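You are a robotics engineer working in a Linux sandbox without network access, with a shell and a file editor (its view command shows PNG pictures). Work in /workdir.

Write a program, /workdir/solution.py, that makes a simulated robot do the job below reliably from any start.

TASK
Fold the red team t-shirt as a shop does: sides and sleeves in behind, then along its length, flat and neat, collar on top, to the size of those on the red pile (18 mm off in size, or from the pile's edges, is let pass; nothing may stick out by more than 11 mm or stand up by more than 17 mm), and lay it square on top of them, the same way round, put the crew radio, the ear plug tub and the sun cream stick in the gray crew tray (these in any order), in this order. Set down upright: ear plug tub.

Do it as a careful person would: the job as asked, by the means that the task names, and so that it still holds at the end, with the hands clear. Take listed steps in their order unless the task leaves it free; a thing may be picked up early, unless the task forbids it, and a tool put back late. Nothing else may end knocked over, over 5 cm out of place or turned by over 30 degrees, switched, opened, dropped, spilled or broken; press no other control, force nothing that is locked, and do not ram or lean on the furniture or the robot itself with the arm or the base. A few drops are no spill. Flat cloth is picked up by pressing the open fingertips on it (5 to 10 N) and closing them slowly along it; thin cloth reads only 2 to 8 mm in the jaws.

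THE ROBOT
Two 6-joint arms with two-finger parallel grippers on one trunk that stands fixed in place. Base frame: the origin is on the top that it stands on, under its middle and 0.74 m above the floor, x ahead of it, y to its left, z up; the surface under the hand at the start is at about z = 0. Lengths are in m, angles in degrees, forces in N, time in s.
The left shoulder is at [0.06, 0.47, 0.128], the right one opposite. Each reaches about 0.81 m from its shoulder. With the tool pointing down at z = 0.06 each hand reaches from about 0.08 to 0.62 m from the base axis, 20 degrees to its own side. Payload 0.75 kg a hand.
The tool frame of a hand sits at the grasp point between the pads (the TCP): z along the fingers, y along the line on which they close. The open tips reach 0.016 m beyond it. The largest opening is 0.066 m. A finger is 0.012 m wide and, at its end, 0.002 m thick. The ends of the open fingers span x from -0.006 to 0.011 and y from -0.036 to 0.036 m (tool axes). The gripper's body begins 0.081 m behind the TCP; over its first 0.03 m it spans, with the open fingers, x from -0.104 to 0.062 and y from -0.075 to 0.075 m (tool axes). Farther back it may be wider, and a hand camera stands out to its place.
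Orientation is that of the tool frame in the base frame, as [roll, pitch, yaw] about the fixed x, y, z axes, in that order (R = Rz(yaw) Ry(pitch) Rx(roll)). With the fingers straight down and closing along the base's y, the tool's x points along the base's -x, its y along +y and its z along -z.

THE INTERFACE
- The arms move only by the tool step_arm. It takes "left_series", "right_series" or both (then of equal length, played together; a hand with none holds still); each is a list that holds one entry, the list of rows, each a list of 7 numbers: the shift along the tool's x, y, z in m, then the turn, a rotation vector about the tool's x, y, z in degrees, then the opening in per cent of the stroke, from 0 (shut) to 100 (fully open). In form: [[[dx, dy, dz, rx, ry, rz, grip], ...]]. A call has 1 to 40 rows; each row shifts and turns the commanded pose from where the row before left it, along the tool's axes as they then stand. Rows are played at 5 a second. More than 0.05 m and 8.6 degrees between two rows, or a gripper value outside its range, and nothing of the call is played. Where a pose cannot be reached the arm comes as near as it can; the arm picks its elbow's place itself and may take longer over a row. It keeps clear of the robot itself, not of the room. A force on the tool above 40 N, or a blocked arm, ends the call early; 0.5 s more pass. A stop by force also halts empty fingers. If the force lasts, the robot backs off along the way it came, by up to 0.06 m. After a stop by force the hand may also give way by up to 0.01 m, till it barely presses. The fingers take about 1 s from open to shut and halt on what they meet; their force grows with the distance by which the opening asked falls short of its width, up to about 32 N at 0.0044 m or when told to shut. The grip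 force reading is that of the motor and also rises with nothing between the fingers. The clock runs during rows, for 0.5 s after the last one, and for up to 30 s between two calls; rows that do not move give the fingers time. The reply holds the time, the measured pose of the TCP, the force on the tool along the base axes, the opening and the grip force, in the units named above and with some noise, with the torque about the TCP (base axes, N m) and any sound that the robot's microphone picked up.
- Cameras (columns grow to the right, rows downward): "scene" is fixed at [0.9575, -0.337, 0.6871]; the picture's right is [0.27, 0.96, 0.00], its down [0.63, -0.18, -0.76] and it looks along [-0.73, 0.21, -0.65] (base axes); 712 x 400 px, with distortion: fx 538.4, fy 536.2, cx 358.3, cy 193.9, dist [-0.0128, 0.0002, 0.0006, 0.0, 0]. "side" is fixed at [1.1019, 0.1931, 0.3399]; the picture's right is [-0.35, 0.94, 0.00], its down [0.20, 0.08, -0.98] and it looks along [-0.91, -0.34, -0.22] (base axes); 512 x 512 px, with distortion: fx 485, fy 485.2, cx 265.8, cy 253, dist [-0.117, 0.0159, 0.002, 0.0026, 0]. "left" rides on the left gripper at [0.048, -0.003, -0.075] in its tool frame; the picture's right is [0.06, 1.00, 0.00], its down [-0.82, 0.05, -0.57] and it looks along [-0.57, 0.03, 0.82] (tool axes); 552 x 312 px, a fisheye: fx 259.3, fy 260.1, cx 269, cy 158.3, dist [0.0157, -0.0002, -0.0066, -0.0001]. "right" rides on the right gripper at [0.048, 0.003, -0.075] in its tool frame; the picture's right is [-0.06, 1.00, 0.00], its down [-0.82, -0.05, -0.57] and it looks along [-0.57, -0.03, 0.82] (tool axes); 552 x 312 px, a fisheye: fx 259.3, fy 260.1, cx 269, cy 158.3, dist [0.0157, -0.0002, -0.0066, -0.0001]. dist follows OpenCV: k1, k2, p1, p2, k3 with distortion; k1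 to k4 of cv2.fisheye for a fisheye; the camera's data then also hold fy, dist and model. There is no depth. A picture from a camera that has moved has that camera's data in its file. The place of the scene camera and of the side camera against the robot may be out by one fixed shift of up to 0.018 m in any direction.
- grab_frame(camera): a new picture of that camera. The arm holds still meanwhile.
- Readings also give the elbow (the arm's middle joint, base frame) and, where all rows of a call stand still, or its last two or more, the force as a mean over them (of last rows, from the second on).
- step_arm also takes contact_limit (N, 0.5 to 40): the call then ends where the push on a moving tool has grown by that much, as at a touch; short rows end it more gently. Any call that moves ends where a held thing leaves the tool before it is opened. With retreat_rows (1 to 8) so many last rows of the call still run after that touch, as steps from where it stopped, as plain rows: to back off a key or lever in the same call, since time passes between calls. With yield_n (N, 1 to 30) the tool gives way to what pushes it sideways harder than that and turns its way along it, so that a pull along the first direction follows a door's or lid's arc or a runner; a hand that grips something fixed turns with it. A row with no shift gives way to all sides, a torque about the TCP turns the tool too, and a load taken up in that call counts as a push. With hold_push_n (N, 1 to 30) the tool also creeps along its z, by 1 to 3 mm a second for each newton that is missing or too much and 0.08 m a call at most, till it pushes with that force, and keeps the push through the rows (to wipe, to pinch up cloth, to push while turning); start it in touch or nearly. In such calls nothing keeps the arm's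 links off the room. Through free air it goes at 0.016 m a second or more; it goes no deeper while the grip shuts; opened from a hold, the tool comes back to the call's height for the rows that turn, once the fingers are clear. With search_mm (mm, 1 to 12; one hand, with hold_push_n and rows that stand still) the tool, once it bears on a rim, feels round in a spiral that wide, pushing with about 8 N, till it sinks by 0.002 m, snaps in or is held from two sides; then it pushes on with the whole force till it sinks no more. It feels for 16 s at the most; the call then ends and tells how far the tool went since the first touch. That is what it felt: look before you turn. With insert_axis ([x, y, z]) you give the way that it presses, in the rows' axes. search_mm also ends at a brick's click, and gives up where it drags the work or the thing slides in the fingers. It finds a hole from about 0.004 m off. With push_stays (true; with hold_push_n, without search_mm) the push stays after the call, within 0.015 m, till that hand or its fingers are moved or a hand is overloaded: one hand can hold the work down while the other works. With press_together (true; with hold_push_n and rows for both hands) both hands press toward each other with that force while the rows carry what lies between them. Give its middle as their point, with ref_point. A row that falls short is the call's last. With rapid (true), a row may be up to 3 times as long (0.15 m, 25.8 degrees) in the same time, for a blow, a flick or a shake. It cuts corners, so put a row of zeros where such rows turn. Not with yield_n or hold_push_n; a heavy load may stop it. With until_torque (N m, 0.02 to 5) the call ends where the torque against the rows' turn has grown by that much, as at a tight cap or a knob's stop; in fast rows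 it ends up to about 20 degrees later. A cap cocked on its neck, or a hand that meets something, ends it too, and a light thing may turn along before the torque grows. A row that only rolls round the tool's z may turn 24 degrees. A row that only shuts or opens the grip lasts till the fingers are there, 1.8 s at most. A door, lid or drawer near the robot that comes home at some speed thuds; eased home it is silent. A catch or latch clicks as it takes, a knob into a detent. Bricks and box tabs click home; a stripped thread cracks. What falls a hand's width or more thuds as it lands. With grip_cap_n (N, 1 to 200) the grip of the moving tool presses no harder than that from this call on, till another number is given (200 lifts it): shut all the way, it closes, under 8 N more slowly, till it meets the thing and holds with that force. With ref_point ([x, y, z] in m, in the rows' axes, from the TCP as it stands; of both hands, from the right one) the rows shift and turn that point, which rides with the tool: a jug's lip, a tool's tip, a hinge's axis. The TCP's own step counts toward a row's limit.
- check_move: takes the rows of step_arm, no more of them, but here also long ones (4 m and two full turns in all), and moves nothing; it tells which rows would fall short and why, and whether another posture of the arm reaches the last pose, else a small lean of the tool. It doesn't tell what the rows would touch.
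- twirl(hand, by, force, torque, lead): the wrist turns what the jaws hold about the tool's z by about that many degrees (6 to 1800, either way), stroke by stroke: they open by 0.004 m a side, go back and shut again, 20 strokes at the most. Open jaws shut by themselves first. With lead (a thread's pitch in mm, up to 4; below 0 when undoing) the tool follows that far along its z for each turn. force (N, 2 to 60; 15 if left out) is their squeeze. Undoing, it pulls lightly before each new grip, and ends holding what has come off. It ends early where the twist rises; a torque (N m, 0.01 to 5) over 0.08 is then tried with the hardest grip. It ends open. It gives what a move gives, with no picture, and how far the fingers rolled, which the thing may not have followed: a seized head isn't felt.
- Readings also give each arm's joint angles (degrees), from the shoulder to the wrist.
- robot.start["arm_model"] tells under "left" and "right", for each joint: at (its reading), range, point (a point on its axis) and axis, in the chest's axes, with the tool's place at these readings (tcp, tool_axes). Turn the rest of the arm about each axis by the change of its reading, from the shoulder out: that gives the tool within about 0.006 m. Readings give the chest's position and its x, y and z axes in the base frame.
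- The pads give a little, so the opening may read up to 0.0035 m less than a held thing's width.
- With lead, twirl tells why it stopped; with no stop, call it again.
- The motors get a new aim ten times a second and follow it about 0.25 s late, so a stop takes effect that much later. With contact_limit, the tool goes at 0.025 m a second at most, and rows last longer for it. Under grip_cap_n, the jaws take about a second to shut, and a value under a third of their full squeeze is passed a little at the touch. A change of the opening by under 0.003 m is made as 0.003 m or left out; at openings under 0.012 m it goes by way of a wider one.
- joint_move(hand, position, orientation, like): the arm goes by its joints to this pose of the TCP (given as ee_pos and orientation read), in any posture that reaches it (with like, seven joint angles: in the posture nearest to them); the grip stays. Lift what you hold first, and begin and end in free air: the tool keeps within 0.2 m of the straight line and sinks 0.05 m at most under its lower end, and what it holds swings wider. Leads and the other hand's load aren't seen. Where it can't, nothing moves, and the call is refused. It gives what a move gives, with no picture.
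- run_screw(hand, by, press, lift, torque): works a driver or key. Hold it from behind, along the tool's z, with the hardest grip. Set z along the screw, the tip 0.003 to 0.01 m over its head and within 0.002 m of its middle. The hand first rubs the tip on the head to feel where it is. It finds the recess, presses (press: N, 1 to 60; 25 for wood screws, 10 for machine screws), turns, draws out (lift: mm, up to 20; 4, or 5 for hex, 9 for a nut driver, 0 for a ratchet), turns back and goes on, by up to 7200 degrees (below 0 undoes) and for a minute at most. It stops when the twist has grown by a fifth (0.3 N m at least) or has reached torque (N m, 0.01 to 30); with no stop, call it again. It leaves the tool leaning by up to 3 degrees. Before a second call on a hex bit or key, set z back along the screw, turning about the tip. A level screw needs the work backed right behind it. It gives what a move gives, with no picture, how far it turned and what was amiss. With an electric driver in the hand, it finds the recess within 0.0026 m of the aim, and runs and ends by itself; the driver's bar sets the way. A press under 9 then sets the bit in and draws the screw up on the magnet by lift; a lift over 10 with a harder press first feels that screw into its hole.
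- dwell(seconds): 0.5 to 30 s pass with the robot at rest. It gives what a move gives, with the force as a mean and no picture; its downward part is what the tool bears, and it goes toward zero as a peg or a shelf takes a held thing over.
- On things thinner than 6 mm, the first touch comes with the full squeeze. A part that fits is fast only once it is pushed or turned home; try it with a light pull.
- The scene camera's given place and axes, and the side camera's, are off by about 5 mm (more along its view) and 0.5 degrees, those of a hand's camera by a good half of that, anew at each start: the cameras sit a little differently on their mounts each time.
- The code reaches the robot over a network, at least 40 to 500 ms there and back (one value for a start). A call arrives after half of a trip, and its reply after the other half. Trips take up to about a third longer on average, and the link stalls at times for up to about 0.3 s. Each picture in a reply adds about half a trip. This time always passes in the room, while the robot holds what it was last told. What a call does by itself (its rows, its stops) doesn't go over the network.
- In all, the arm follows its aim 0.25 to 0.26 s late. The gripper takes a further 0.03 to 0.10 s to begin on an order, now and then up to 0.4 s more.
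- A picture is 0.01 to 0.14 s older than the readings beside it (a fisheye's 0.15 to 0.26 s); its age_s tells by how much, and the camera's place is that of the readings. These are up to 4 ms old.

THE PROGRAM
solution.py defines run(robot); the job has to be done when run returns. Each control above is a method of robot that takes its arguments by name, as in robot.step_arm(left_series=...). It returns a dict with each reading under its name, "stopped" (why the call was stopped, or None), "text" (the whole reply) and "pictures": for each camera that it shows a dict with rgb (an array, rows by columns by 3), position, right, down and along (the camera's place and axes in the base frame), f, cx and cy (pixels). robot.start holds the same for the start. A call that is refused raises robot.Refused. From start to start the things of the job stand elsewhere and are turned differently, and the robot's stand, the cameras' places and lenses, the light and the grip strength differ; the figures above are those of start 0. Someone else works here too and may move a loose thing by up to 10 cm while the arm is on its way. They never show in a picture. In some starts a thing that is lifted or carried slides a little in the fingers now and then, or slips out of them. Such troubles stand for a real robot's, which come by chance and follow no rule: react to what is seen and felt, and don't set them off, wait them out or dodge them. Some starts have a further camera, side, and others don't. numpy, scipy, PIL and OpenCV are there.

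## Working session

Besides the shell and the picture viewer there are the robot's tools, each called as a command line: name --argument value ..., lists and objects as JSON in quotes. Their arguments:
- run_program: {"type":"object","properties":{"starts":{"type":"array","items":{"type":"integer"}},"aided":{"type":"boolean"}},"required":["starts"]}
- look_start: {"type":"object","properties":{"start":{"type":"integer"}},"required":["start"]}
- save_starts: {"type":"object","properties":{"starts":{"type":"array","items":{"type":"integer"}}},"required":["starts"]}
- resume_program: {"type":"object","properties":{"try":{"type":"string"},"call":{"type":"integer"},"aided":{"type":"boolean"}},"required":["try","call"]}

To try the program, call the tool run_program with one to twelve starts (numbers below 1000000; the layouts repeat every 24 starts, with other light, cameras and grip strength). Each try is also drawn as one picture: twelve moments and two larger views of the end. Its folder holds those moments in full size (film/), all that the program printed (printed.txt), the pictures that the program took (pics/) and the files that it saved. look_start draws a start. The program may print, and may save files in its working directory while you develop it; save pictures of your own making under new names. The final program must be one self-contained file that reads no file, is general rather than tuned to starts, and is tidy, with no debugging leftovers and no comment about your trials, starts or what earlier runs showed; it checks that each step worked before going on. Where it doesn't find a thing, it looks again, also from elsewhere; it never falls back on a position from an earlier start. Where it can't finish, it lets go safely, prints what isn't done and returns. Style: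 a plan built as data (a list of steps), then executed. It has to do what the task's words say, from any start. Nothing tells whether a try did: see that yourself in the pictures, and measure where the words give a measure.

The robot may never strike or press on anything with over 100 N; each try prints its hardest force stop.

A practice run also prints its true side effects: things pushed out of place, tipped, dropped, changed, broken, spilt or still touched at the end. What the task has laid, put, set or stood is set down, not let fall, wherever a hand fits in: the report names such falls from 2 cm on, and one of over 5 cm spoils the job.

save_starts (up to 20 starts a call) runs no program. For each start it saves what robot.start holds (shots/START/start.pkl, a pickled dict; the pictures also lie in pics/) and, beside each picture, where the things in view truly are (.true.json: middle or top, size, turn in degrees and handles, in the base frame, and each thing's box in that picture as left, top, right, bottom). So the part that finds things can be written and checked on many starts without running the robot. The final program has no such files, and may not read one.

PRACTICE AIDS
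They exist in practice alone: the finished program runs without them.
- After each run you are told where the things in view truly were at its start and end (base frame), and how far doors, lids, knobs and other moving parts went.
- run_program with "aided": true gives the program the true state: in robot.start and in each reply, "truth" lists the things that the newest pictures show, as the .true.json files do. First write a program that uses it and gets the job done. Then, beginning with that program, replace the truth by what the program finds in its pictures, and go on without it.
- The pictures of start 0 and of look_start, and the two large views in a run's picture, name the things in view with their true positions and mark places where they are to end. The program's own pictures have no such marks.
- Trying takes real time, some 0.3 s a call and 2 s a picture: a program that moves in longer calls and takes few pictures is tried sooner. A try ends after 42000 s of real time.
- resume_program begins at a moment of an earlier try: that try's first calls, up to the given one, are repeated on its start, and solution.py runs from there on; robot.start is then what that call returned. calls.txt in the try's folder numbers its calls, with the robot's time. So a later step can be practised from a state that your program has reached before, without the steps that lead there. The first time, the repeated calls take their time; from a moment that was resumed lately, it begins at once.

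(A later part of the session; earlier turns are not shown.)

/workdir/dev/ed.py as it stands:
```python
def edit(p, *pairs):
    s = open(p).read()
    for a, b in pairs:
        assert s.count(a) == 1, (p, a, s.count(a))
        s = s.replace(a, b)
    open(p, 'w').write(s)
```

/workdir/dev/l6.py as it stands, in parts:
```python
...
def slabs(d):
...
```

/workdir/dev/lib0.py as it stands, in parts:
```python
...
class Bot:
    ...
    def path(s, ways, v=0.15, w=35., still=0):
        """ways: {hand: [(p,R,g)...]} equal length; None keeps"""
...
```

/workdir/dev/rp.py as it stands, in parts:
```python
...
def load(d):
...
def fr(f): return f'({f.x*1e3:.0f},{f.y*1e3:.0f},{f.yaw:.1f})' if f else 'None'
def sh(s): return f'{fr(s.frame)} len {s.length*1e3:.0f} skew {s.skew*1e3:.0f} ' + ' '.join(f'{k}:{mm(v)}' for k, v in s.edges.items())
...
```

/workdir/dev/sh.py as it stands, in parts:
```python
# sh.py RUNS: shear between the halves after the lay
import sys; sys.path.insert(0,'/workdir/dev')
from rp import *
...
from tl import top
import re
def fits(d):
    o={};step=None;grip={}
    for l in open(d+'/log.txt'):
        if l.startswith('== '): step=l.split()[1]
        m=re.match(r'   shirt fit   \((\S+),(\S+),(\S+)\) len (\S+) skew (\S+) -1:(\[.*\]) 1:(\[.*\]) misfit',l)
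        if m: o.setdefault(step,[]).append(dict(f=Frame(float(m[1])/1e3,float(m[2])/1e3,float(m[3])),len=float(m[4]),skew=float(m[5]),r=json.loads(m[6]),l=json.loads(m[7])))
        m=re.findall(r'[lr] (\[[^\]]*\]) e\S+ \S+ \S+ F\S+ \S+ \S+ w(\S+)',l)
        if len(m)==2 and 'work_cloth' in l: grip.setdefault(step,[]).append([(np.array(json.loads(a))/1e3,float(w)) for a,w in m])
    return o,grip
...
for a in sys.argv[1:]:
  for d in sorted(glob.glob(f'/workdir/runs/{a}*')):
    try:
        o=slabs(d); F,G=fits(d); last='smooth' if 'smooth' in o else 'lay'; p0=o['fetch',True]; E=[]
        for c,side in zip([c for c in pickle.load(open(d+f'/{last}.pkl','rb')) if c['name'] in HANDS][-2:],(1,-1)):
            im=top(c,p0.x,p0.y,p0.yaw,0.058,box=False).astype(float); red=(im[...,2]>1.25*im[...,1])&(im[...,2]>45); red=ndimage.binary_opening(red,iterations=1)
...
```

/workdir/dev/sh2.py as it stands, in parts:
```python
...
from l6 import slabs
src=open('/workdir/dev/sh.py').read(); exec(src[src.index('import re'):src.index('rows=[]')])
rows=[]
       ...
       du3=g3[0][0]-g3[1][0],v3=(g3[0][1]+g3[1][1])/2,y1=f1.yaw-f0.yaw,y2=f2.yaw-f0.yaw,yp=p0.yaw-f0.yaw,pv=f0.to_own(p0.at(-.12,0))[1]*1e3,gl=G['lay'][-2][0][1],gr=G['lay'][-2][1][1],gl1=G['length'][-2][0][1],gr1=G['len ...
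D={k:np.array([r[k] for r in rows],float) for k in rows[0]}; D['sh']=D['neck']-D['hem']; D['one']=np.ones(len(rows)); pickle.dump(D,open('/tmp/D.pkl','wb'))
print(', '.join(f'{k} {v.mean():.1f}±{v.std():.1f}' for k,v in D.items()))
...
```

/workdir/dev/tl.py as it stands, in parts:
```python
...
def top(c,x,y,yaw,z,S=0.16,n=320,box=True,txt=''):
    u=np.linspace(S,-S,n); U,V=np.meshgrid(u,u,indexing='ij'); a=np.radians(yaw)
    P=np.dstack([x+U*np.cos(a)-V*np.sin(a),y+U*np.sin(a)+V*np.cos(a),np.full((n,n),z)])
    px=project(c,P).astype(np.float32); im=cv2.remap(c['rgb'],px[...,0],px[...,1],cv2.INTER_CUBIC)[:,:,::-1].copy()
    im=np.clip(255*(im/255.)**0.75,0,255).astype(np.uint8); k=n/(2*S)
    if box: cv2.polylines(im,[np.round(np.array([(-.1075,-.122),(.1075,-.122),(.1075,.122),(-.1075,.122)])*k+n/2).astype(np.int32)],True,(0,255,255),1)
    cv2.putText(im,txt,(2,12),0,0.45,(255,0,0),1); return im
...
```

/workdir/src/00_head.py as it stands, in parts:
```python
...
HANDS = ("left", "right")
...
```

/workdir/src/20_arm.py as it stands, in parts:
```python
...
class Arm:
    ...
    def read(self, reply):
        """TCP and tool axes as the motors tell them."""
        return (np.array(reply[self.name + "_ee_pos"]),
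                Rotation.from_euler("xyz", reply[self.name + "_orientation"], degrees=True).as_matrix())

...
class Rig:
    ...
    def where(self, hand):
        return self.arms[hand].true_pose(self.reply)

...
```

run_program --starts '[171,178,179,180,186,187,205,207,208,213,221,278]' --aided true

```text
start 171: the program ran to its end; ended at 271 s after 158 calls; force stops 0; side effects: te pile was pushed out of place; picture: runs/124_start171/film.png
truly, at the start (base frame, m): red team t-shirt middle [0.321, 0.1, 0.002], its own corners (two of the hem, then the upper outer ends) [[0.581, -0.082, 0.002], [0.581, 0.282, 0.003], [0.194, 0.374, 0.003], [0.194, -0.174, 0.003]], the middle of its top edge [0.097, 0.1, 0.002], 100% lying open; crew radio middle [0.499, -0.222, 0.015], turned 85.0 degrees; gray crew tray top [0.335, -0.3, 0.004], turned 90.0 degrees; ear plug tub middle [0.527, -0.3, 0.023], turned 117.0 degrees; sun cream stick middle [0.49, -0.369, 0.035], turned 118.0 degrees; gray crew tray middle [0.335, -0.3, 0.015], turned 90.0 degrees
truly, at the end (base frame, m): red team t-shirt middle [0.476, 0.027, 0.052], its own corners (two of the hem, then the upper outer ends) [[0.349, 0.001, 0.053], [0.355, 0.072, 0.051], [0.435, -0.039, 0.055], [0.448, 0.073, 0.052]], the middle of its top edge [0.364, 0.026, 0.048], 27% lying open; crew radio middle [0.499, -0.222, 0.015], turned 85.0 degrees; gray crew tray top [0.335, -0.3, 0.004], turned 90.0 degrees; ear plug tub middle [0.527, -0.3, 0.023], turned 117.0 degrees; sun cream stick middle [0.49, -0.369, 0.035], turned 118.0 degrees; gray crew tray middle [0.335, -0.3, 0.015], turned 90.0 degrees

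start 178: the program ran to its end; ended at 284 s after 161 calls; force stops 0; side effects: te pile was pushed out of place; picture: runs/124_start178/film.png
truly, at the start (base frame, m): red team t-shirt middle [0.321, 0.05, 0.002], its own corners (two of the hem, then the upper outer ends) [[0.581, -0.132, 0.002], [0.581, 0.232, 0.003], [0.194, 0.324, 0.003], [0.194, -0.224, 0.003]], the middle of its top edge [0.097, 0.05, 0.002], 100% lying open; crew radio middle [0.517, -0.218, 0.015], turned 97.0 degrees; gray crew tray top [0.335, -0.35, 0.004], turned 90.0 degrees; ear plug tub middle [0.475, -0.324, 0.023], turned 108.0 degrees; sun cream stick middle [0.548, -0.419, 0.035], turned 105.0 degrees; folded team t-shirt middle [0.397, 0.475, 0.031], turned 108.0 degrees; folded team t-shirt middle [0.399, 0.465, 0.01], turned 105.0 degrees; gray crew tray middle [0.335, -0.35, 0.015], turned 90.0 degrees
truly, at the end (base frame, m): red team t-shirt middle [0.466, 0.047, 0.052], its own corners (two of the hem, then the upper outer ends) [[0.335, 0.007, 0.046], [0.328, 0.072, 0.044], [0.432, -0.012, 0.056], [0.417, 0.092, 0.051]], the middle of its top edge [0.366, 0.062, 0.052], 28% lying open; crew radio middle [0.517, -0.218, 0.015], turned 97.0 degrees; gray crew tray top [0.335, -0.35, 0.004], turned 90.0 degrees; ear plug tub middle [0.475, -0.324, 0.023], turned 108.0 degrees; sun cream stick middle [0.548, -0.419, 0.035], turned 105.0 degrees; gray crew tray middle [0.335, -0.35, 0.015], turned 90.0 degrees

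start 179: the program ran to its end; ended at 249 s after 155 calls; force stops 0; side effects: te pile was pushed out of place; picture: runs/124_start179/film.png
truly, at the start (base frame, m): red team t-shirt middle [0.321, 0.1, 0.002], its own corners (two of the hem, then the upper outer ends) [[0.581, -0.082, 0.002], [0.581, 0.282, 0.003], [0.194, 0.374, 0.003], [0.194, -0.174, 0.003]], the middle of its top edge [0.097, 0.1, 0.002], 100% lying open; crew radio middle [0.523, -0.219, 0.015], turned 91.0 degrees; gray crew tray top [0.335, -0.3, 0.004], turned 90.0 degrees; ear plug tub middle [0.53, -0.288, 0.023], turned 92.0 degrees; sun cream stick middle [0.504, -0.351, 0.035], turned 94.0 degrees; gray crew tray middle [0.335, -0.3, 0.015], turned 90.0 degrees
truly, at the end (base frame, m): red team t-shirt middle [0.499, 0.042, 0.052], its own corners (two of the hem, then the upper outer ends) [[0.376, 0.008, 0.051], [0.367, 0.076, 0.051], [0.462, -0.023, 0.06], [0.462, 0.102, 0.051]], the middle of its top edge [0.384, 0.04, 0.049], 27% lying open; crew radio middle [0.523, -0.219, 0.015], turned 91.0 degrees; gray crew tray top [0.335, -0.3, 0.004], turned 90.0 degrees; ear plug tub middle [0.53, -0.288, 0.023], turned 92.0 degrees; sun cream stick middle [0.504, -0.351, 0.035], turned 94.0 degrees; gray crew tray middle [0.335, -0.3, 0.015], turned 90.0 degrees

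start 180: the program ran to its end; ended at 331 s after 155 calls; force stops 0; side effects: te pile was pushed out of place; picture: runs/124_start180/film.png
truly, at the start (base frame, m): red team t-shirt middle [0.321, 0.05, 0.002], its own corners (two of the hem, then the upper outer ends) [[0.581, -0.132, 0.002], [0.581, 0.232, 0.003], [0.194, 0.324, 0.003], [0.194, -0.224, 0.003]], the middle of its top edge [0.097, 0.05, 0.002], 100% lying open; crew radio middle [0.506, -0.24, 0.015], turned 97.0 degrees; gray crew tray top [0.335, -0.35, 0.004], turned 90.0 degrees; ear plug tub middle [0.471, -0.339, 0.023], turned 81.0 degrees; sun cream stick middle [0.522, -0.433, 0.035], turned 108.0 degrees; folded team t-shirt middle [0.402, 0.454, 0.031], turned 88.0 degrees; folded team t-shirt middle [0.404, 0.453, 0.01], turned 85.0 degrees; gray crew tray middle [0.335, -0.35, 0.015], turned 90.0 degrees
truly, at the end (base frame, m): red team t-shirt middle [0.486, 0.037, 0.051], its own corners (two of the hem, then the upper outer ends) [[0.363, -0.022, 0.052], [0.363, 0.084, 0.052], [0.442, -0.017, 0.056], [0.439, 0.083, 0.051]], the middle of its top edge [0.373, 0.053, 0.048], 28% lying open; crew radio middle [0.506, -0.24, 0.015], turned 97.0 degrees; gray crew tray top [0.335, -0.35, 0.004], turned 90.0 degrees; ear plug tub middle [0.471, -0.339, 0.023], turned 81.0 degrees; sun cream stick middle [0.522, -0.433, 0.035], turned 108.0 degrees; gray crew tray middle [0.335, -0.35, 0.015], turned 90.0 degrees

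start 186: the program ran to its end; ended at 288 s after 155 calls; force stops 0; side effects: te pile was pushed out of place; picture: runs/124_start186/film.png
truly, at the start (base frame, m): red team t-shirt middle [0.321, 0.0, 0.002], its own corners (two of the hem, then the upper outer ends) [[0.581, -0.182, 0.002], [0.581, 0.182, 0.003], [0.194, 0.274, 0.003], [0.194, -0.274, 0.003]], the middle of its top edge [0.097, 0.0, 0.002], 100% lying open; crew radio middle [0.463, -0.238, 0.015], turned 105.0 degrees; gray crew tray top [0.335, -0.4, 0.004], turned 90.0 degrees; ear plug tub middle [0.528, -0.411, 0.023], turned 65.0 degrees; sun cream stick middle [0.464, -0.324, 0.035], turned 81.0 degrees; folded team t-shirt middle [0.405, 0.422, 0.031], turned 77.0 degrees; folded team t-shirt middle [0.407, 0.423, 0.01], turned 74.0 degrees; gray crew tray middle [0.335, -0.4, 0.015], turned 90.0 degrees
truly, at the end (base frame, m): red team t-shirt middle [0.509, -0.01, 0.052], its own corners (two of the hem, then the upper outer ends) [[0.382, -0.063, 0.051], [0.384, 0.037, 0.052], [0.456, -0.064, 0.055], [0.477, 0.043, 0.051]], the middle of its top edge [0.398, 0.017, 0.049], 29% lying open; crew radio middle [0.463, -0.238, 0.015], turned 105.0 degrees; gray crew tray top [0.335, -0.4, 0.004], turned 90.0 degrees; ear plug tub middle [0.528, -0.411, 0.023], turned 65.0 degrees; sun cream stick middle [0.464, -0.324, 0.035], turned 81.0 degrees; gray crew tray middle [0.335, -0.4, 0.015], turned 90.0 degrees

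start 187: the program ran to its end; ended at 283 s after 164 calls; force stops 0; side effects: te pile was pushed out of place; picture: runs/124_start187/film.png
truly, at the start (base frame, m): red team t-shirt middle [0.371, 0.05, 0.002], its own corners (two of the hem, then the upper outer ends) [[0.631, -0.132, 0.002], [0.631, 0.232, 0.003], [0.244, 0.324, 0.003], [0.244, -0.224, 0.003]], the middle of its top edge [0.147, 0.05, 0.002], 100% lying open; crew radio middle [0.562, -0.198, 0.015], turned 100.0 degrees; gray crew tray top [0.385, -0.35, 0.004], turned 90.0 degrees; ear plug tub middle [0.589, -0.319, 0.023], turned 123.0 degrees; sun cream stick middle [0.559, -0.413, 0.035], turned 108.0 degrees; folded team t-shirt middle [0.381, 0.474, 0.031], turned 97.0 degrees; folded team t-shirt middle [0.38, 0.466, 0.01], turned 94.0 degrees; gray crew tray middle [0.385, -0.35, 0.015], turned 90.0 degrees
truly, at the end (base frame, m): red team t-shirt middle [0.489, 0.05, 0.052], its own corners (two of the hem, then the upper outer ends) [[0.365, 0.001, 0.052], [0.361, 0.082, 0.053], [0.45, -0.015, 0.055], [0.441, 0.107, 0.051]], the middle of its top edge [0.38, 0.054, 0.048], 27% lying open; crew radio middle [0.562, -0.198, 0.015], turned 100.0 degrees; gray crew tray top [0.385, -0.35, 0.004], turned 90.0 degrees; ear plug tub middle [0.589, -0.319, 0.023], turned 123.0 degrees; sun cream stick middle [0.559, -0.413, 0.035], turned 108.0 degrees; gray crew tray middle [0.385, -0.35, 0.015], turned 90.0 degrees

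start 205: the program ran to its end; ended at 301 s after 151 calls; force stops 0; side effects: te pile was pushed out of place; picture: runs/124_start205/film.png
truly, at the start (base frame, m): red team t-shirt middle [0.371, 0.05, 0.002], its own corners (two of the hem, then the upper outer ends) [[0.631, -0.132, 0.002], [0.631, 0.232, 0.003], [0.244, 0.324, 0.003], [0.244, -0.224, 0.003]], the middle of its top edge [0.147, 0.05, 0.002], 100% lying open; crew radio middle [0.547, -0.202, 0.015], turned 97.0 degrees; gray crew tray top [0.385, -0.35, 0.004], turned 90.0 degrees; ear plug tub middle [0.565, -0.281, 0.023], turned 67.0 degrees; sun cream stick middle [0.557, -0.417, 0.035], turned 105.0 degrees; gray crew tray middle [0.385, -0.35, 0.015], turned 90.0 degrees
truly, at the end (base frame, m): red team t-shirt middle [0.491, 0.028, 0.051], its own corners (two of the hem, then the upper outer ends) [[0.371, -0.035, 0.051], [0.369, 0.062, 0.051], [0.448, -0.033, 0.054], [0.457, 0.084, 0.051]], the middle of its top edge [0.374, 0.029, 0.049], 29% lying open; crew radio middle [0.547, -0.202, 0.015], turned 97.0 degrees; gray crew tray top [0.385, -0.35, 0.004], turned 90.0 degrees; ear plug tub middle [0.565, -0.281, 0.023], turned 67.0 degrees; sun cream stick middle [0.557, -0.417, 0.035], turned 105.0 degrees; gray crew tray middle [0.385, -0.35, 0.015], turned 90.0 degrees

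start 207: the program ran to its end; ended at 309 s after 161 calls; force stops 0; side effects: te pile was pushed out of place; picture: runs/124_start207/film.png
truly, at the start (base frame, m): red team t-shirt middle [0.371, 0.05, 0.002], its own corners (two of the hem, then the upper outer ends) [[0.631, -0.132, 0.002], [0.631, 0.232, 0.003], [0.244, 0.324, 0.003], [0.244, -0.224, 0.003]], the middle of its top edge [0.147, 0.05, 0.002], 100% lying open; crew radio middle [0.566, -0.198, 0.015], turned 71.0 degrees; gray crew tray top [0.385, -0.35, 0.004], turned 90.0 degrees; ear plug tub middle [0.586, -0.372, 0.023], turned 115.0 degrees; sun cream stick middle [0.516, -0.395, 0.035], turned 90.0 degrees; folded team t-shirt middle [0.414, 0.472, 0.031], turned 95.0 degrees; folded team t-shirt middle [0.414, 0.466, 0.01], turned 92.0 degrees; gray crew tray middle [0.385, -0.35, 0.015], turned 90.0 degrees
truly, at the end (base frame, m): red team t-shirt middle [0.476, 0.039, 0.051], its own corners (two of the hem, then the upper outer ends) [[0.35, -0.005, 0.051], [0.344, 0.064, 0.052], [0.439, -0.016, 0.057], [0.442, 0.1, 0.051]], the middle of its top edge [0.363, 0.059, 0.051], 28% lying open; crew radio middle [0.566, -0.198, 0.015], turned 71.0 degrees; gray crew tray top [0.385, -0.35, 0.004], turned 90.0 degrees; ear plug tub middle [0.586, -0.372, 0.023], turned 115.0 degrees; sun cream stick middle [0.516, -0.395, 0.035], turned 90.0 degrees; gray crew tray middle [0.385, -0.35, 0.015], turned 90.0 degrees

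start 208: the program ran to its end; ended at 260 s after 158 calls; force stops 0; side effects: te pile was pushed out of place; picture: runs/124_start208/film.png
truly, at the start (base frame, m): red team t-shirt middle [0.321, 0.05, 0.002], its own corners (two of the hem, then the upper outer ends) [[0.581, -0.132, 0.002], [0.581, 0.232, 0.003], [0.194, 0.324, 0.003], [0.194, -0.224, 0.003]], the middle of its top edge [0.097, 0.05, 0.002], 100% lying open; crew radio middle [0.372, -0.196, 0.015], turned 69.0 degrees; gray crew tray top [0.335, -0.35, 0.004], turned 90.0 degrees; ear plug tub middle [0.492, -0.316, 0.023], turned 80.0 degrees; sun cream stick middle [0.476, -0.453, 0.035], turned 111.0 degrees; folded team t-shirt middle [0.38, 0.485, 0.031], turned 73.0 degrees; folded team t-shirt middle [0.381, 0.481, 0.01], turned 70.0 degrees; gray crew tray middle [0.335, -0.35, 0.015], turned 90.0 degrees
truly, at the end (base frame, m): red team t-shirt middle [0.485, 0.026, 0.053], its own corners (two of the hem, then the upper outer ends) [[0.353, -0.014, 0.05], [0.36, 0.071, 0.055], [0.449, -0.04, 0.055], [0.459, 0.086, 0.052]], the middle of its top edge [0.373, 0.037, 0.05], 27% lying open; crew radio middle [0.372, -0.196, 0.015], turned 69.0 degrees; gray crew tray top [0.335, -0.35, 0.004], turned 90.0 degrees; ear plug tub middle [0.492, -0.316, 0.023], turned 80.0 degrees; sun cream stick middle [0.476, -0.453, 0.035], turned 111.0 degrees; gray crew tray middle [0.335, -0.35, 0.015], turned 90.0 degrees

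start 213: the program ran to its end; ended at 283 s after 158 calls; force stops 0; side effects: te pile was pushed out of place; picture: runs/124_start213/film.png
truly, at the start (base frame, m): red team t-shirt middle [0.321, 0.05, 0.002], its own corners (two of the hem, then the upper outer ends) [[0.581, -0.132, 0.002], [0.581, 0.232, 0.003], [0.194, 0.324, 0.003], [0.194, -0.224, 0.003]], the middle of its top edge [0.097, 0.05, 0.002], 100% lying open; crew radio middle [0.514, -0.242, 0.015], turned 125.0 degrees; gray crew tray top [0.335, -0.35, 0.004], turned 90.0 degrees; ear plug tub middle [0.507, -0.368, 0.023], turned 59.0 degrees; sun cream stick middle [0.541, -0.437, 0.035], turned 115.0 degrees; gray crew tray middle [0.335, -0.35, 0.015], turned 90.0 degrees
truly, at the end (base frame, m): red team t-shirt middle [0.489, 0.036, 0.051], its own corners (two of the hem, then the upper outer ends) [[0.36, -0.021, 0.052], [0.36, 0.072, 0.053], [0.461, -0.02, 0.055], [0.464, 0.079, 0.051]], the middle of its top edge [0.376, 0.05, 0.049], 29% lying open; crew radio middle [0.514, -0.242, 0.015], turned 125.0 degrees; gray crew tray top [0.335, -0.35, 0.004], turned 90.0 degrees; ear plug tub middle [0.507, -0.368, 0.023], turned 59.0 degrees; sun cream stick middle [0.541, -0.437, 0.035], turned 115.0 degrees; gray crew tray middle [0.335, -0.35, 0.015], turned 90.0 degrees

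start 221: the program ran to its end; ended at 323 s after 160 calls; force stops 0; side effects: te pile was pushed out of place; picture: runs/124_start221/film.png
truly, at the start (base frame, m): red team t-shirt middle [0.321, 0.05, 0.002], its own corners (two of the hem, then the upper outer ends) [[0.581, -0.132, 0.002], [0.581, 0.232, 0.003], [0.194, 0.324, 0.003], [0.194, -0.224, 0.003]], the middle of its top edge [0.097, 0.05, 0.002], 100% lying open; crew radio middle [0.503, -0.244, 0.015], turned 109.0 degrees; gray crew tray top [0.335, -0.35, 0.004], turned 90.0 degrees; ear plug tub middle [0.556, -0.337, 0.023], turned 82.0 degrees; sun cream stick middle [0.512, -0.41, 0.035], turned 86.0 degrees; folded team t-shirt middle [0.386, 0.475, 0.031], turned 94.0 degrees; folded team t-shirt middle [0.386, 0.469, 0.01], turned 92.0 degrees; gray crew tray middle [0.335, -0.35, 0.015], turned 90.0 degrees
truly, at the end (base frame, m): red team t-shirt middle [0.515, 0.033, 0.052], its own corners (two of the hem, then the upper outer ends) [[0.397, -0.038, 0.052], [0.391, 0.072, 0.052], [0.466, -0.018, 0.055], [0.482, 0.084, 0.051]], the middle of its top edge [0.4, 0.045, 0.05], 29% lying open; crew radio middle [0.503, -0.244, 0.015], turned 109.0 degrees; gray crew tray top [0.335, -0.35, 0.004], turned 90.0 degrees; ear plug tub middle [0.556, -0.337, 0.023], turned 82.0 degrees; sun cream stick middle [0.512, -0.41, 0.035], turned 86.0 degrees; gray crew tray middle [0.335, -0.35, 0.015], turned 90.0 degrees

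start 278: the program ran to its end; ended at 285 s after 158 calls; force stops 0; side effects: te pile was pushed out of place; picture: runs/124_start278/film.png
truly, at the start (base frame, m): red team t-shirt middle [0.321, 0.0, 0.002], its own corners (two of the hem, then the upper outer ends) [[0.581, -0.182, 0.002], [0.581, 0.182, 0.003], [0.194, 0.274, 0.003], [0.194, -0.274, 0.003]], the middle of its top edge [0.097, 0.0, 0.002], 100% lying open; crew radio middle [0.389, -0.239, 0.015], turned 91.0 degrees; gray crew tray top [0.335, -0.4, 0.004], turned 90.0 degrees; ear plug tub middle [0.55, -0.398, 0.023], turned 118.0 degrees; sun cream stick middle [0.525, -0.329, 0.035], turned 122.0 degrees; folded team t-shirt middle [0.361, 0.419, 0.031], turned 107.0 degrees; folded team t-shirt middle [0.363, 0.41, 0.01], turned 105.0 degrees; gray crew tray middle [0.335, -0.4, 0.015], turned 90.0 degrees
truly, at the end (base frame, m): red team t-shirt middle [0.479, -0.017, 0.052], its own corners (two of the hem, then the upper outer ends) [[0.346, -0.059, 0.042], [0.357, 0.022, 0.051], [0.437, -0.074, 0.056], [0.433, 0.014, 0.049]], the middle of its top edge [0.368, -0.014, 0.048], 27% lying open; crew radio middle [0.389, -0.239, 0.015], turned 91.0 degrees; gray crew tray top [0.335, -0.4, 0.004], turned 90.0 degrees; ear plug tub middle [0.55, -0.398, 0.023], turned 118.0 degrees; sun cream stick middle [0.525, -0.329, 0.035], turned 122.0 degrees; gray crew tray middle [0.335, -0.4, 0.015], turned 90.0 degrees
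```

```bash
cd /workdir; export OMP_NUM_THREADS=1 && python dev/sh.py 124 | awk 'NR<=12{printf "%s:w%s/%s,n%d,h%d,sh%d,fl%d  ",$1,$2,$3,$4,$5,$4-$5,$21-$22} NR%4==0{print ""}'; python dev/sh2.py 124; python dev/l6.py 124 | cut -d'|' -f1; cat runs/124*/printed.txt
```

```text
124/171:w215/187,n-20,h3,sh-23,fl5  124/178:w222/190,n7,h-10,sh17,fl23  124/179:w212/185,n-9,h2,sh-11,fl4  124/180:w229/192,n13,h-1,sh14,fl24  
124/186:w227/193,n25,h11,sh14,fl16  124/187:w214/183,n7,h9,sh-2,fl14  124/205:w225/198,n-5,h-10,sh5,fl1  124/207:w222/192,n10,h-10,sh20,fl10  
124/208:w215/182,n-3,h-1,sh-2,fl3  124/213:w225/199,n-3,h-9,sh6,fl18  124/221:w233/191,n1,h-6,sh7,fl8  124/278:w217/185,n-5,h-3,sh-2,fl14  

run 124.0±0.0, st 201.1±27.9, neck 3.1±10.4, hem -2.2±6.8, n1 0.3±4.6, h1 -0.8±5.2, fv -1.9±3.7, fs 0.9±4.8, du2 0.8±3.3, v2 -1.4±1.6, du1 0.0±0.9, v1 -1.7±1.2, du3 3.8±2.5, v3 -0.0±4.0, y1 -2.1±1.3, y2 -2.1±1.3, yp -1.8±1.8, pv -3.7±5.4, gl 5.3±0.8, gr 6.0±1.0, gl1 5.5±1.1, gr1 6.3±1.5, y0 1.2±0.6, sh 5.3±10.9, one 1.0±0.0
124/171 L[107,104,94] R[108,101,95] w215/205 slide[0,0] low0 top71 neck[-104,-12] hem[-118,-117] 
124/178 L[111,102,89] R[111,101,95] w222/203 slide[3,2] low1 top71 neck[-98,14] hem[-129,-136] 
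124/179 L[105,102,92] R[107,102,99] w212/204 slide[0,0] low0 top71 neck[-104,0] hem[-113,-120] 
124/180 L[121,111,102] R[108,101,95] w229/212 slide[5,1] low0 top72 neck[-103,19] hem[-113,-113] 
124/186 L[125,113,96] R[102,100,101] w227/213 slide[0,0] low0 top70 neck[-99,36] hem[-117,-113] 
124/187 L[112,108,97] R[102,98,88] w214/206 slide[0,0] low0 top70 neck[-94,16] hem[-112,-112] 
124/205 L[107,105,104] R[118,107,100] w225/212 slide[7,-3] low0 top72 neck[-100,-3] hem[-102,-106] 
124/207 L[110,102,90] R[112,106,103] w222/208 slide[0,0] low0 top71 neck[-103,19] hem[-116,-122] 
124/208 L[105,101,89] R[110,105,102] w215/206 slide[0,0] low0 top70 neck[-102,4] hem[-120,-117] 
124/213 L[107,104,102] R[118,113,108] w225/217 slide[1,1] low0 top69 neck[-98,11] hem[-113,-115] 
124/221 L[114,109,101] R[119,106,99] w233/215 slide[0,0] low0 top69 neck[-102,12] hem[-105,-111] 
124/278 L[109,108,96] R[108,103,95] w217/211 slide[8,2] low4 top70 neck[-102,-9] hem[-120,-115] 
```

View /workdir/view/a.png

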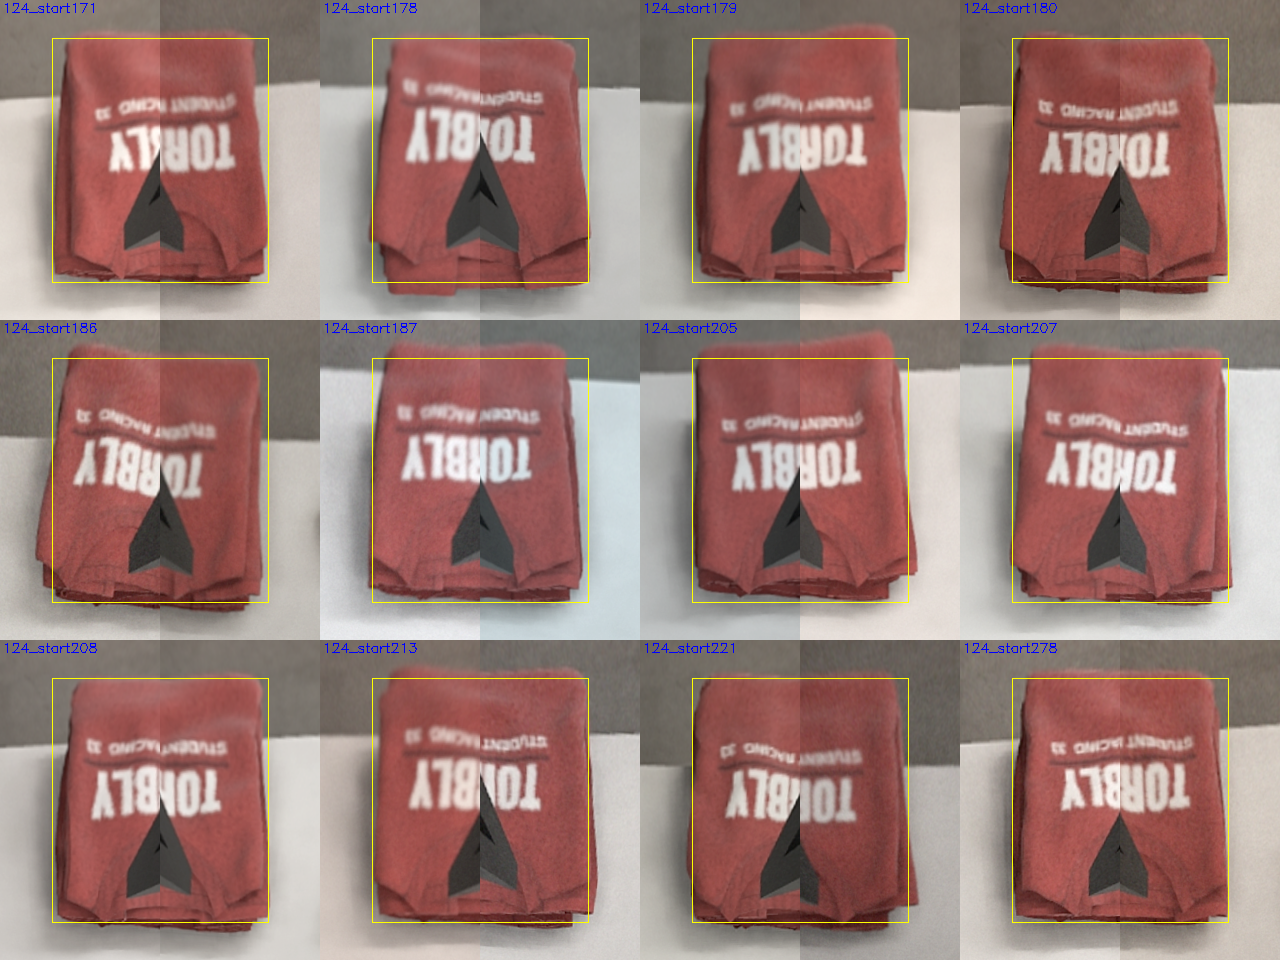

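```bash
cd /workdir; export OMP_NUM_THREADS=1 && cat > dev/hw.py <<'EOF'
import sys; sys.path.insert(0,'/workdir/dev')
runs=sys.argv[1:]; sys.argv=sys.argv[:1]
from rp import *
from l6 import slabs
from tl import top
src=open('/workdir/dev/sh.py').read(); exec(src[src.index('import re'):src.index('rows=[]')])
rows=[]
for a in runs:
  for d in sorted(glob.glob(f'/workdir/runs/{a}*')):
    o=slabs(d); F,G=fits(d); p0=o['fetch',True]; last='smooth' if 'smooth' in o else 'lay'; E=[]
    for c,side in zip([c for c in pickle.load(open(d+f'/{last}.pkl','rb')) if c['name'] in HANDS][-2:],(1,-1)):
        im=top(c,p0.x,p0.y,p0.yaw,0.058,box=False).astype(float); red=(im[...,2]>1.25*im[...,1])&(im[...,2]>45); red=ndimage.binary_opening(red,iterations=1)
        red=red[:,:160] if side>0 else red[:,:159:-1]
        e=np.where(red.any(1),160-red.argmax(1),0); E.append([int(e[200:285].max()),e[160]])
    g=lambda k:np.linalg.norm(o[k][1][1][:2]-o[k][1][0][:2]); s=lambda k:o[k][1][3][1]-o[k][1][2][1]
    y=float(re.search(r'open shirt \(\S+,(\S+),',open(d+'/log.txt').read())[1]); fr,fl=F['right'][-1],F['left'][-1]
    rows.append(dict(run=int(a),st=int(d[-3:]),y=round(y/50)*50,w=E[0][0]+E[1][0],wm=E[0][1]+E[1][1],g1=g('right'),g2=g('left'),g3=g('length'),g4=g(last),s1=s('right'),s2=s('left'),s4=s(last),
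      e1s=fr['r'][0],e1h=fr['r'][2],w2s=fl['l'][0]+fl['r'][0],w2m=fl['l'][1]+fl['r'][1],w2h=fl['l'][2]+fl['r'][2],y1=fr['f'].y*1e3,yaw1=fr['f'].yaw,
      k1s=G['right'][-1][0][1],k1h=G['right'][-1][1][1],k2s=G['left'][-1][0][1],k2h=G['left'][-1][1][1]))
D={k:np.array([r[k] for r in rows],float) for k in rows[0]}; D['one']=np.ones(len(rows)); pickle.dump(D,open('/tmp/D.pkl','wb'))
EOF
cat > dev/reg.py <<'EOF'
import numpy as np, pickle
D=pickle.load(open('/tmp/D.pkl','rb')); G={'abs':abs,'np':np}
def reg(y,xs,m=slice(None)):
    X=np.stack([eval(x,G,D) for x in xs+['one']],1)[m]; Y=eval(y,G,D)[m]; b=np.linalg.lstsq(X,Y,rcond=None)[0]; r=Y-X@b; s=np.sqrt(r@r/(len(Y)-len(b))); se=s*np.sqrt(np.diag(np.linalg.inv(X.T@X)))
    print(y,f'sd {Y.std():.1f} -> {s:.1f}:',', '.join(f'{x} {v:.2f}±{e:.2f}' for x,v,e in zip(xs+['c'],b,se)))
def by(k,cols):
    for v in np.unique(D[k]):
        m=D[k]==v; print(k,v,'n',m.sum(),' '.join(f'{c} {eval(c,G,D)[m].mean():.0f}±{eval(c,G,D)[m].std():.0f}' for c in cols.split()))
EOF
python dev/hw.py 106 112 123 124; cd dev; python -c "
from reg import *
c='w wm g1 g2 g3 g4 s1 s2 s4 e1s e1h w2s w2m w2h'
by('run',c); by('y',c)
reg('w',['g4','s4']); reg('w',['g2','s2']); reg('w',['w2s','w2m','w2h']); reg('g4',['g2']); reg('w2h',['g2']); reg('e1h',['g1'])
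reg('g2',['g1','e1h','y','y1','yaw1','k2h','k1h']); reg('g2',['e1h','y','y1','yaw1','k2h','k1h']); reg('s2',['e1s','y','y1','yaw1','k2s','k1s'])
for st in np.unique(D['st']):
    m=D['st']==st
    if m.sum()>2: print(int(st),D['g2'][m].round().tolist(),D['s2'][m].tolist(),end='; ')
"
```

```text
Traceback (most recent call last):
  File "/workdir/dev/hw.py", line 16, in <module>
    y=float(re.search(r'open shirt \(\S+,(\S+),',open(d+'/log.txt').read())[1]); fr,fl=F['right'][-1],F['left'][-1]
                                                                                       ~^^^^^^^^^
KeyError: 'right'
Traceback (most recent call last):
  File "<string>", line 4, in <module>
    by('run',c); by('y',c)
    ~~^^^^^^^^^
  File "/workdir/dev/reg.py", line 8, in by
    m=D[k]==v; print(k,v,'n',m.sum(),' '.join(f'{c} {eval(c,G,D)[m].mean():.0f}±{eval(c,G,D)[m].std():.0f}' for c in cols.split()))
                                     ~~~~~~~~^^^^^^^^^^^^^^^^^^^^^^^^^^^^^^^^^^^^^^^^^^^^^^^^^^^^^^^^^^^^^^^^^^^^^^^^^^^^^^^^^^^^^
  File "/workdir/dev/reg.py", line 8, in <genexpr>
    m=D[k]==v; print(k,v,'n',m.sum(),' '.join(f'{c} {eval(c,G,D)[m].mean():.0f}±{eval(c,G,D)[m].std():.0f}' for c in cols.split()))
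                                                     ~~~~^^^^^^^
  File "<string>", line 1, in <module>
NameError: name 'w' is not defined
```

```bash
cd /workdir && export OMP_NUM_THREADS=1 && python - <<'EOF'
import sys; sys.path.insert(0,'dev')
from ed import edit
edit('dev/sh.py',(r"-1:(\[.*\]) 1:(\[.*\]) misfit", r"-1:(\[.*?\])(?: 1:(\[.*\]))? misfit"),("l=json.loads(m[7])","l=json.loads(m[7] or '0')"))
EOF
python dev/hw.py 106 112 123 124; cd dev; python -c "
from reg import *
c='w wm g1 g2 g3 g4 s1 s2 s4 e1s e1h w2s w2m w2h'
by('run',c); by('y',c)
reg('w',['g4','s4']); reg('w',['g2','s2']); reg('w',['w2s','w2m','w2h']); reg('g4',['g2']); reg('w2h',['g2']); reg('e1h',['g1'])
reg('g2',['g1','e1h','y','y1','yaw1','k2h','k1h']); reg('g2',['e1h','y','y1','yaw1','k2h','k1h']); reg('s2',['e1s','y','y1','yaw1','k2s','k1s'])
for st in np.unique(D['st']):
    m=D['st']==st
    if m.sum()>2: print(int(st),D['g2'][m].round().tolist(),D['s2'][m].tolist(),end='; ')
"
```

```text
run 106.0 n 12 w 216±4 wm 207±4 g1 208±2 g2 76±10 g3 73±14 g4 81±13 s1 -211±17 s2 121±25 s4 120±23 e1s 93±1 e1h 95±2 w2s 191±5 w2m 190±5 w2h 205±6
run 112.0 n 12 w 220±6 wm 209±3 g1 208±3 g2 78±10 g3 81±11 g4 90±10 s1 -208±9 s2 116±14 s4 115±12 e1s 94±1 e1h 96±2 w2s 193±6 w2m 192±5 w2h 207±4
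run 123.0 n 12 w 221±9 wm 210±6 g1 208±3 g2 71±11 g3 70±15 g4 81±15 s1 -210±7 s2 119±14 s4 113±16 e1s 93±3 e1h 96±2 w2s 190±7 w2m 187±6 w2h 203±6
run 124.0 n 12 w 221±6 wm 209±4 g1 208±2 g2 75±10 g3 73±15 g4 86±15 s1 -212±12 s2 122±10 s4 110±11 e1s 94±2 e1h 96±2 w2s 190±5 w2m 189±6 w2h 205±5
y 0.0 n 9 w 221±8 wm 210±4 g1 208±2 g2 81±11 g3 77±16 g4 90±10 s1 -209±13 s2 124±14 s4 113±16 e1s 94±2 e1h 94±1 w2s 189±5 w2m 191±6 w2h 207±5
y 50.0 n 27 w 220±6 wm 208±4 g1 208±2 g2 74±10 g3 76±14 g4 85±14 s1 -210±12 s2 117±18 s4 112±17 e1s 93±2 e1h 96±1 w2s 192±5 w2m 189±6 w2h 205±6
y 100.0 n 12 w 217±7 wm 208±6 g1 207±3 g2 73±11 g3 68±13 g4 79±14 s1 -212±11 s2 121±15 s4 120±15 e1s 93±1 e1h 98±2 w2s 191±7 w2m 189±7 w2h 205±6
w sd 6.9 -> 5.4: g4 0.22±0.06, s4 -0.16±0.05, c 219.17±8.10
w sd 6.9 -> 6.4: g2 0.25±0.09, s2 -0.08±0.06, c 210.04±9.23
w sd 6.9 -> 6.4: w2s 0.37±0.23, w2m -0.05±0.25, w2h 0.37±0.20, c 82.72±39.68
g4 sd 13.9 -> 8.1: g2 1.06±0.11, c 5.00±8.22
w2h sd 5.7 -> 3.0: g2 0.45±0.04, c 171.25±3.03
e1h sd 2.0 -> 1.9: g1 0.29±0.11, c 35.76±23.46
g2 sd 10.8 -> 11.0: g1 0.90±0.78, e1h -0.38±1.21, y 0.01±0.10, y1 -0.13±0.15, yaw1 -4.06±3.97, k2h 4.24±10.67, k1h -5.08±10.08, c -76.09±160.81
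g2 sd 10.8 -> 11.0: e1h 0.35±1.04, y -0.03±0.09, y1 -0.11±0.15, yaw1 -4.66±3.96, k2h 3.04±10.66, k1h -7.40±9.92, c 56.62±112.86
s2 sd 16.8 -> 17.2: e1s 2.01±1.36, y 0.12±0.14, y1 -0.17±0.25, yaw1 -6.21±5.87, k2s 7.82±13.71, k1s 4.42±15.20, c -121.00±152.79
146 [90.0, 70.0, 83.0] [115.0, 135.0, 136.0]; 156 [77.0, 81.0, 82.0] [143.0, 120.0, 99.0]; 160 [58.0, 80.0, 77.0] [115.0, 113.0, 112.0]; 171 [79.0, 72.0, 68.0, 72.0] [118.0, 87.0, 103.0, 112.0]; 179 [78.0, 84.0, 61.0] [137.0, 131.0, 128.0]; 190 [81.0, 79.0, 74.0] [109.0, 132.0, 126.0]; 195 [59.0, 74.0, 51.0] [124.0, 115.0, 141.0]; 218 [97.0, 98.0, 79.0] [141.0, 108.0, 126.0]; 221 [69.0, 90.0, 87.0] [123.0, 104.0, 111.0]; 223 [75.0, 78.0, 54.0] [46.0, 107.0, 107.0]; 
```

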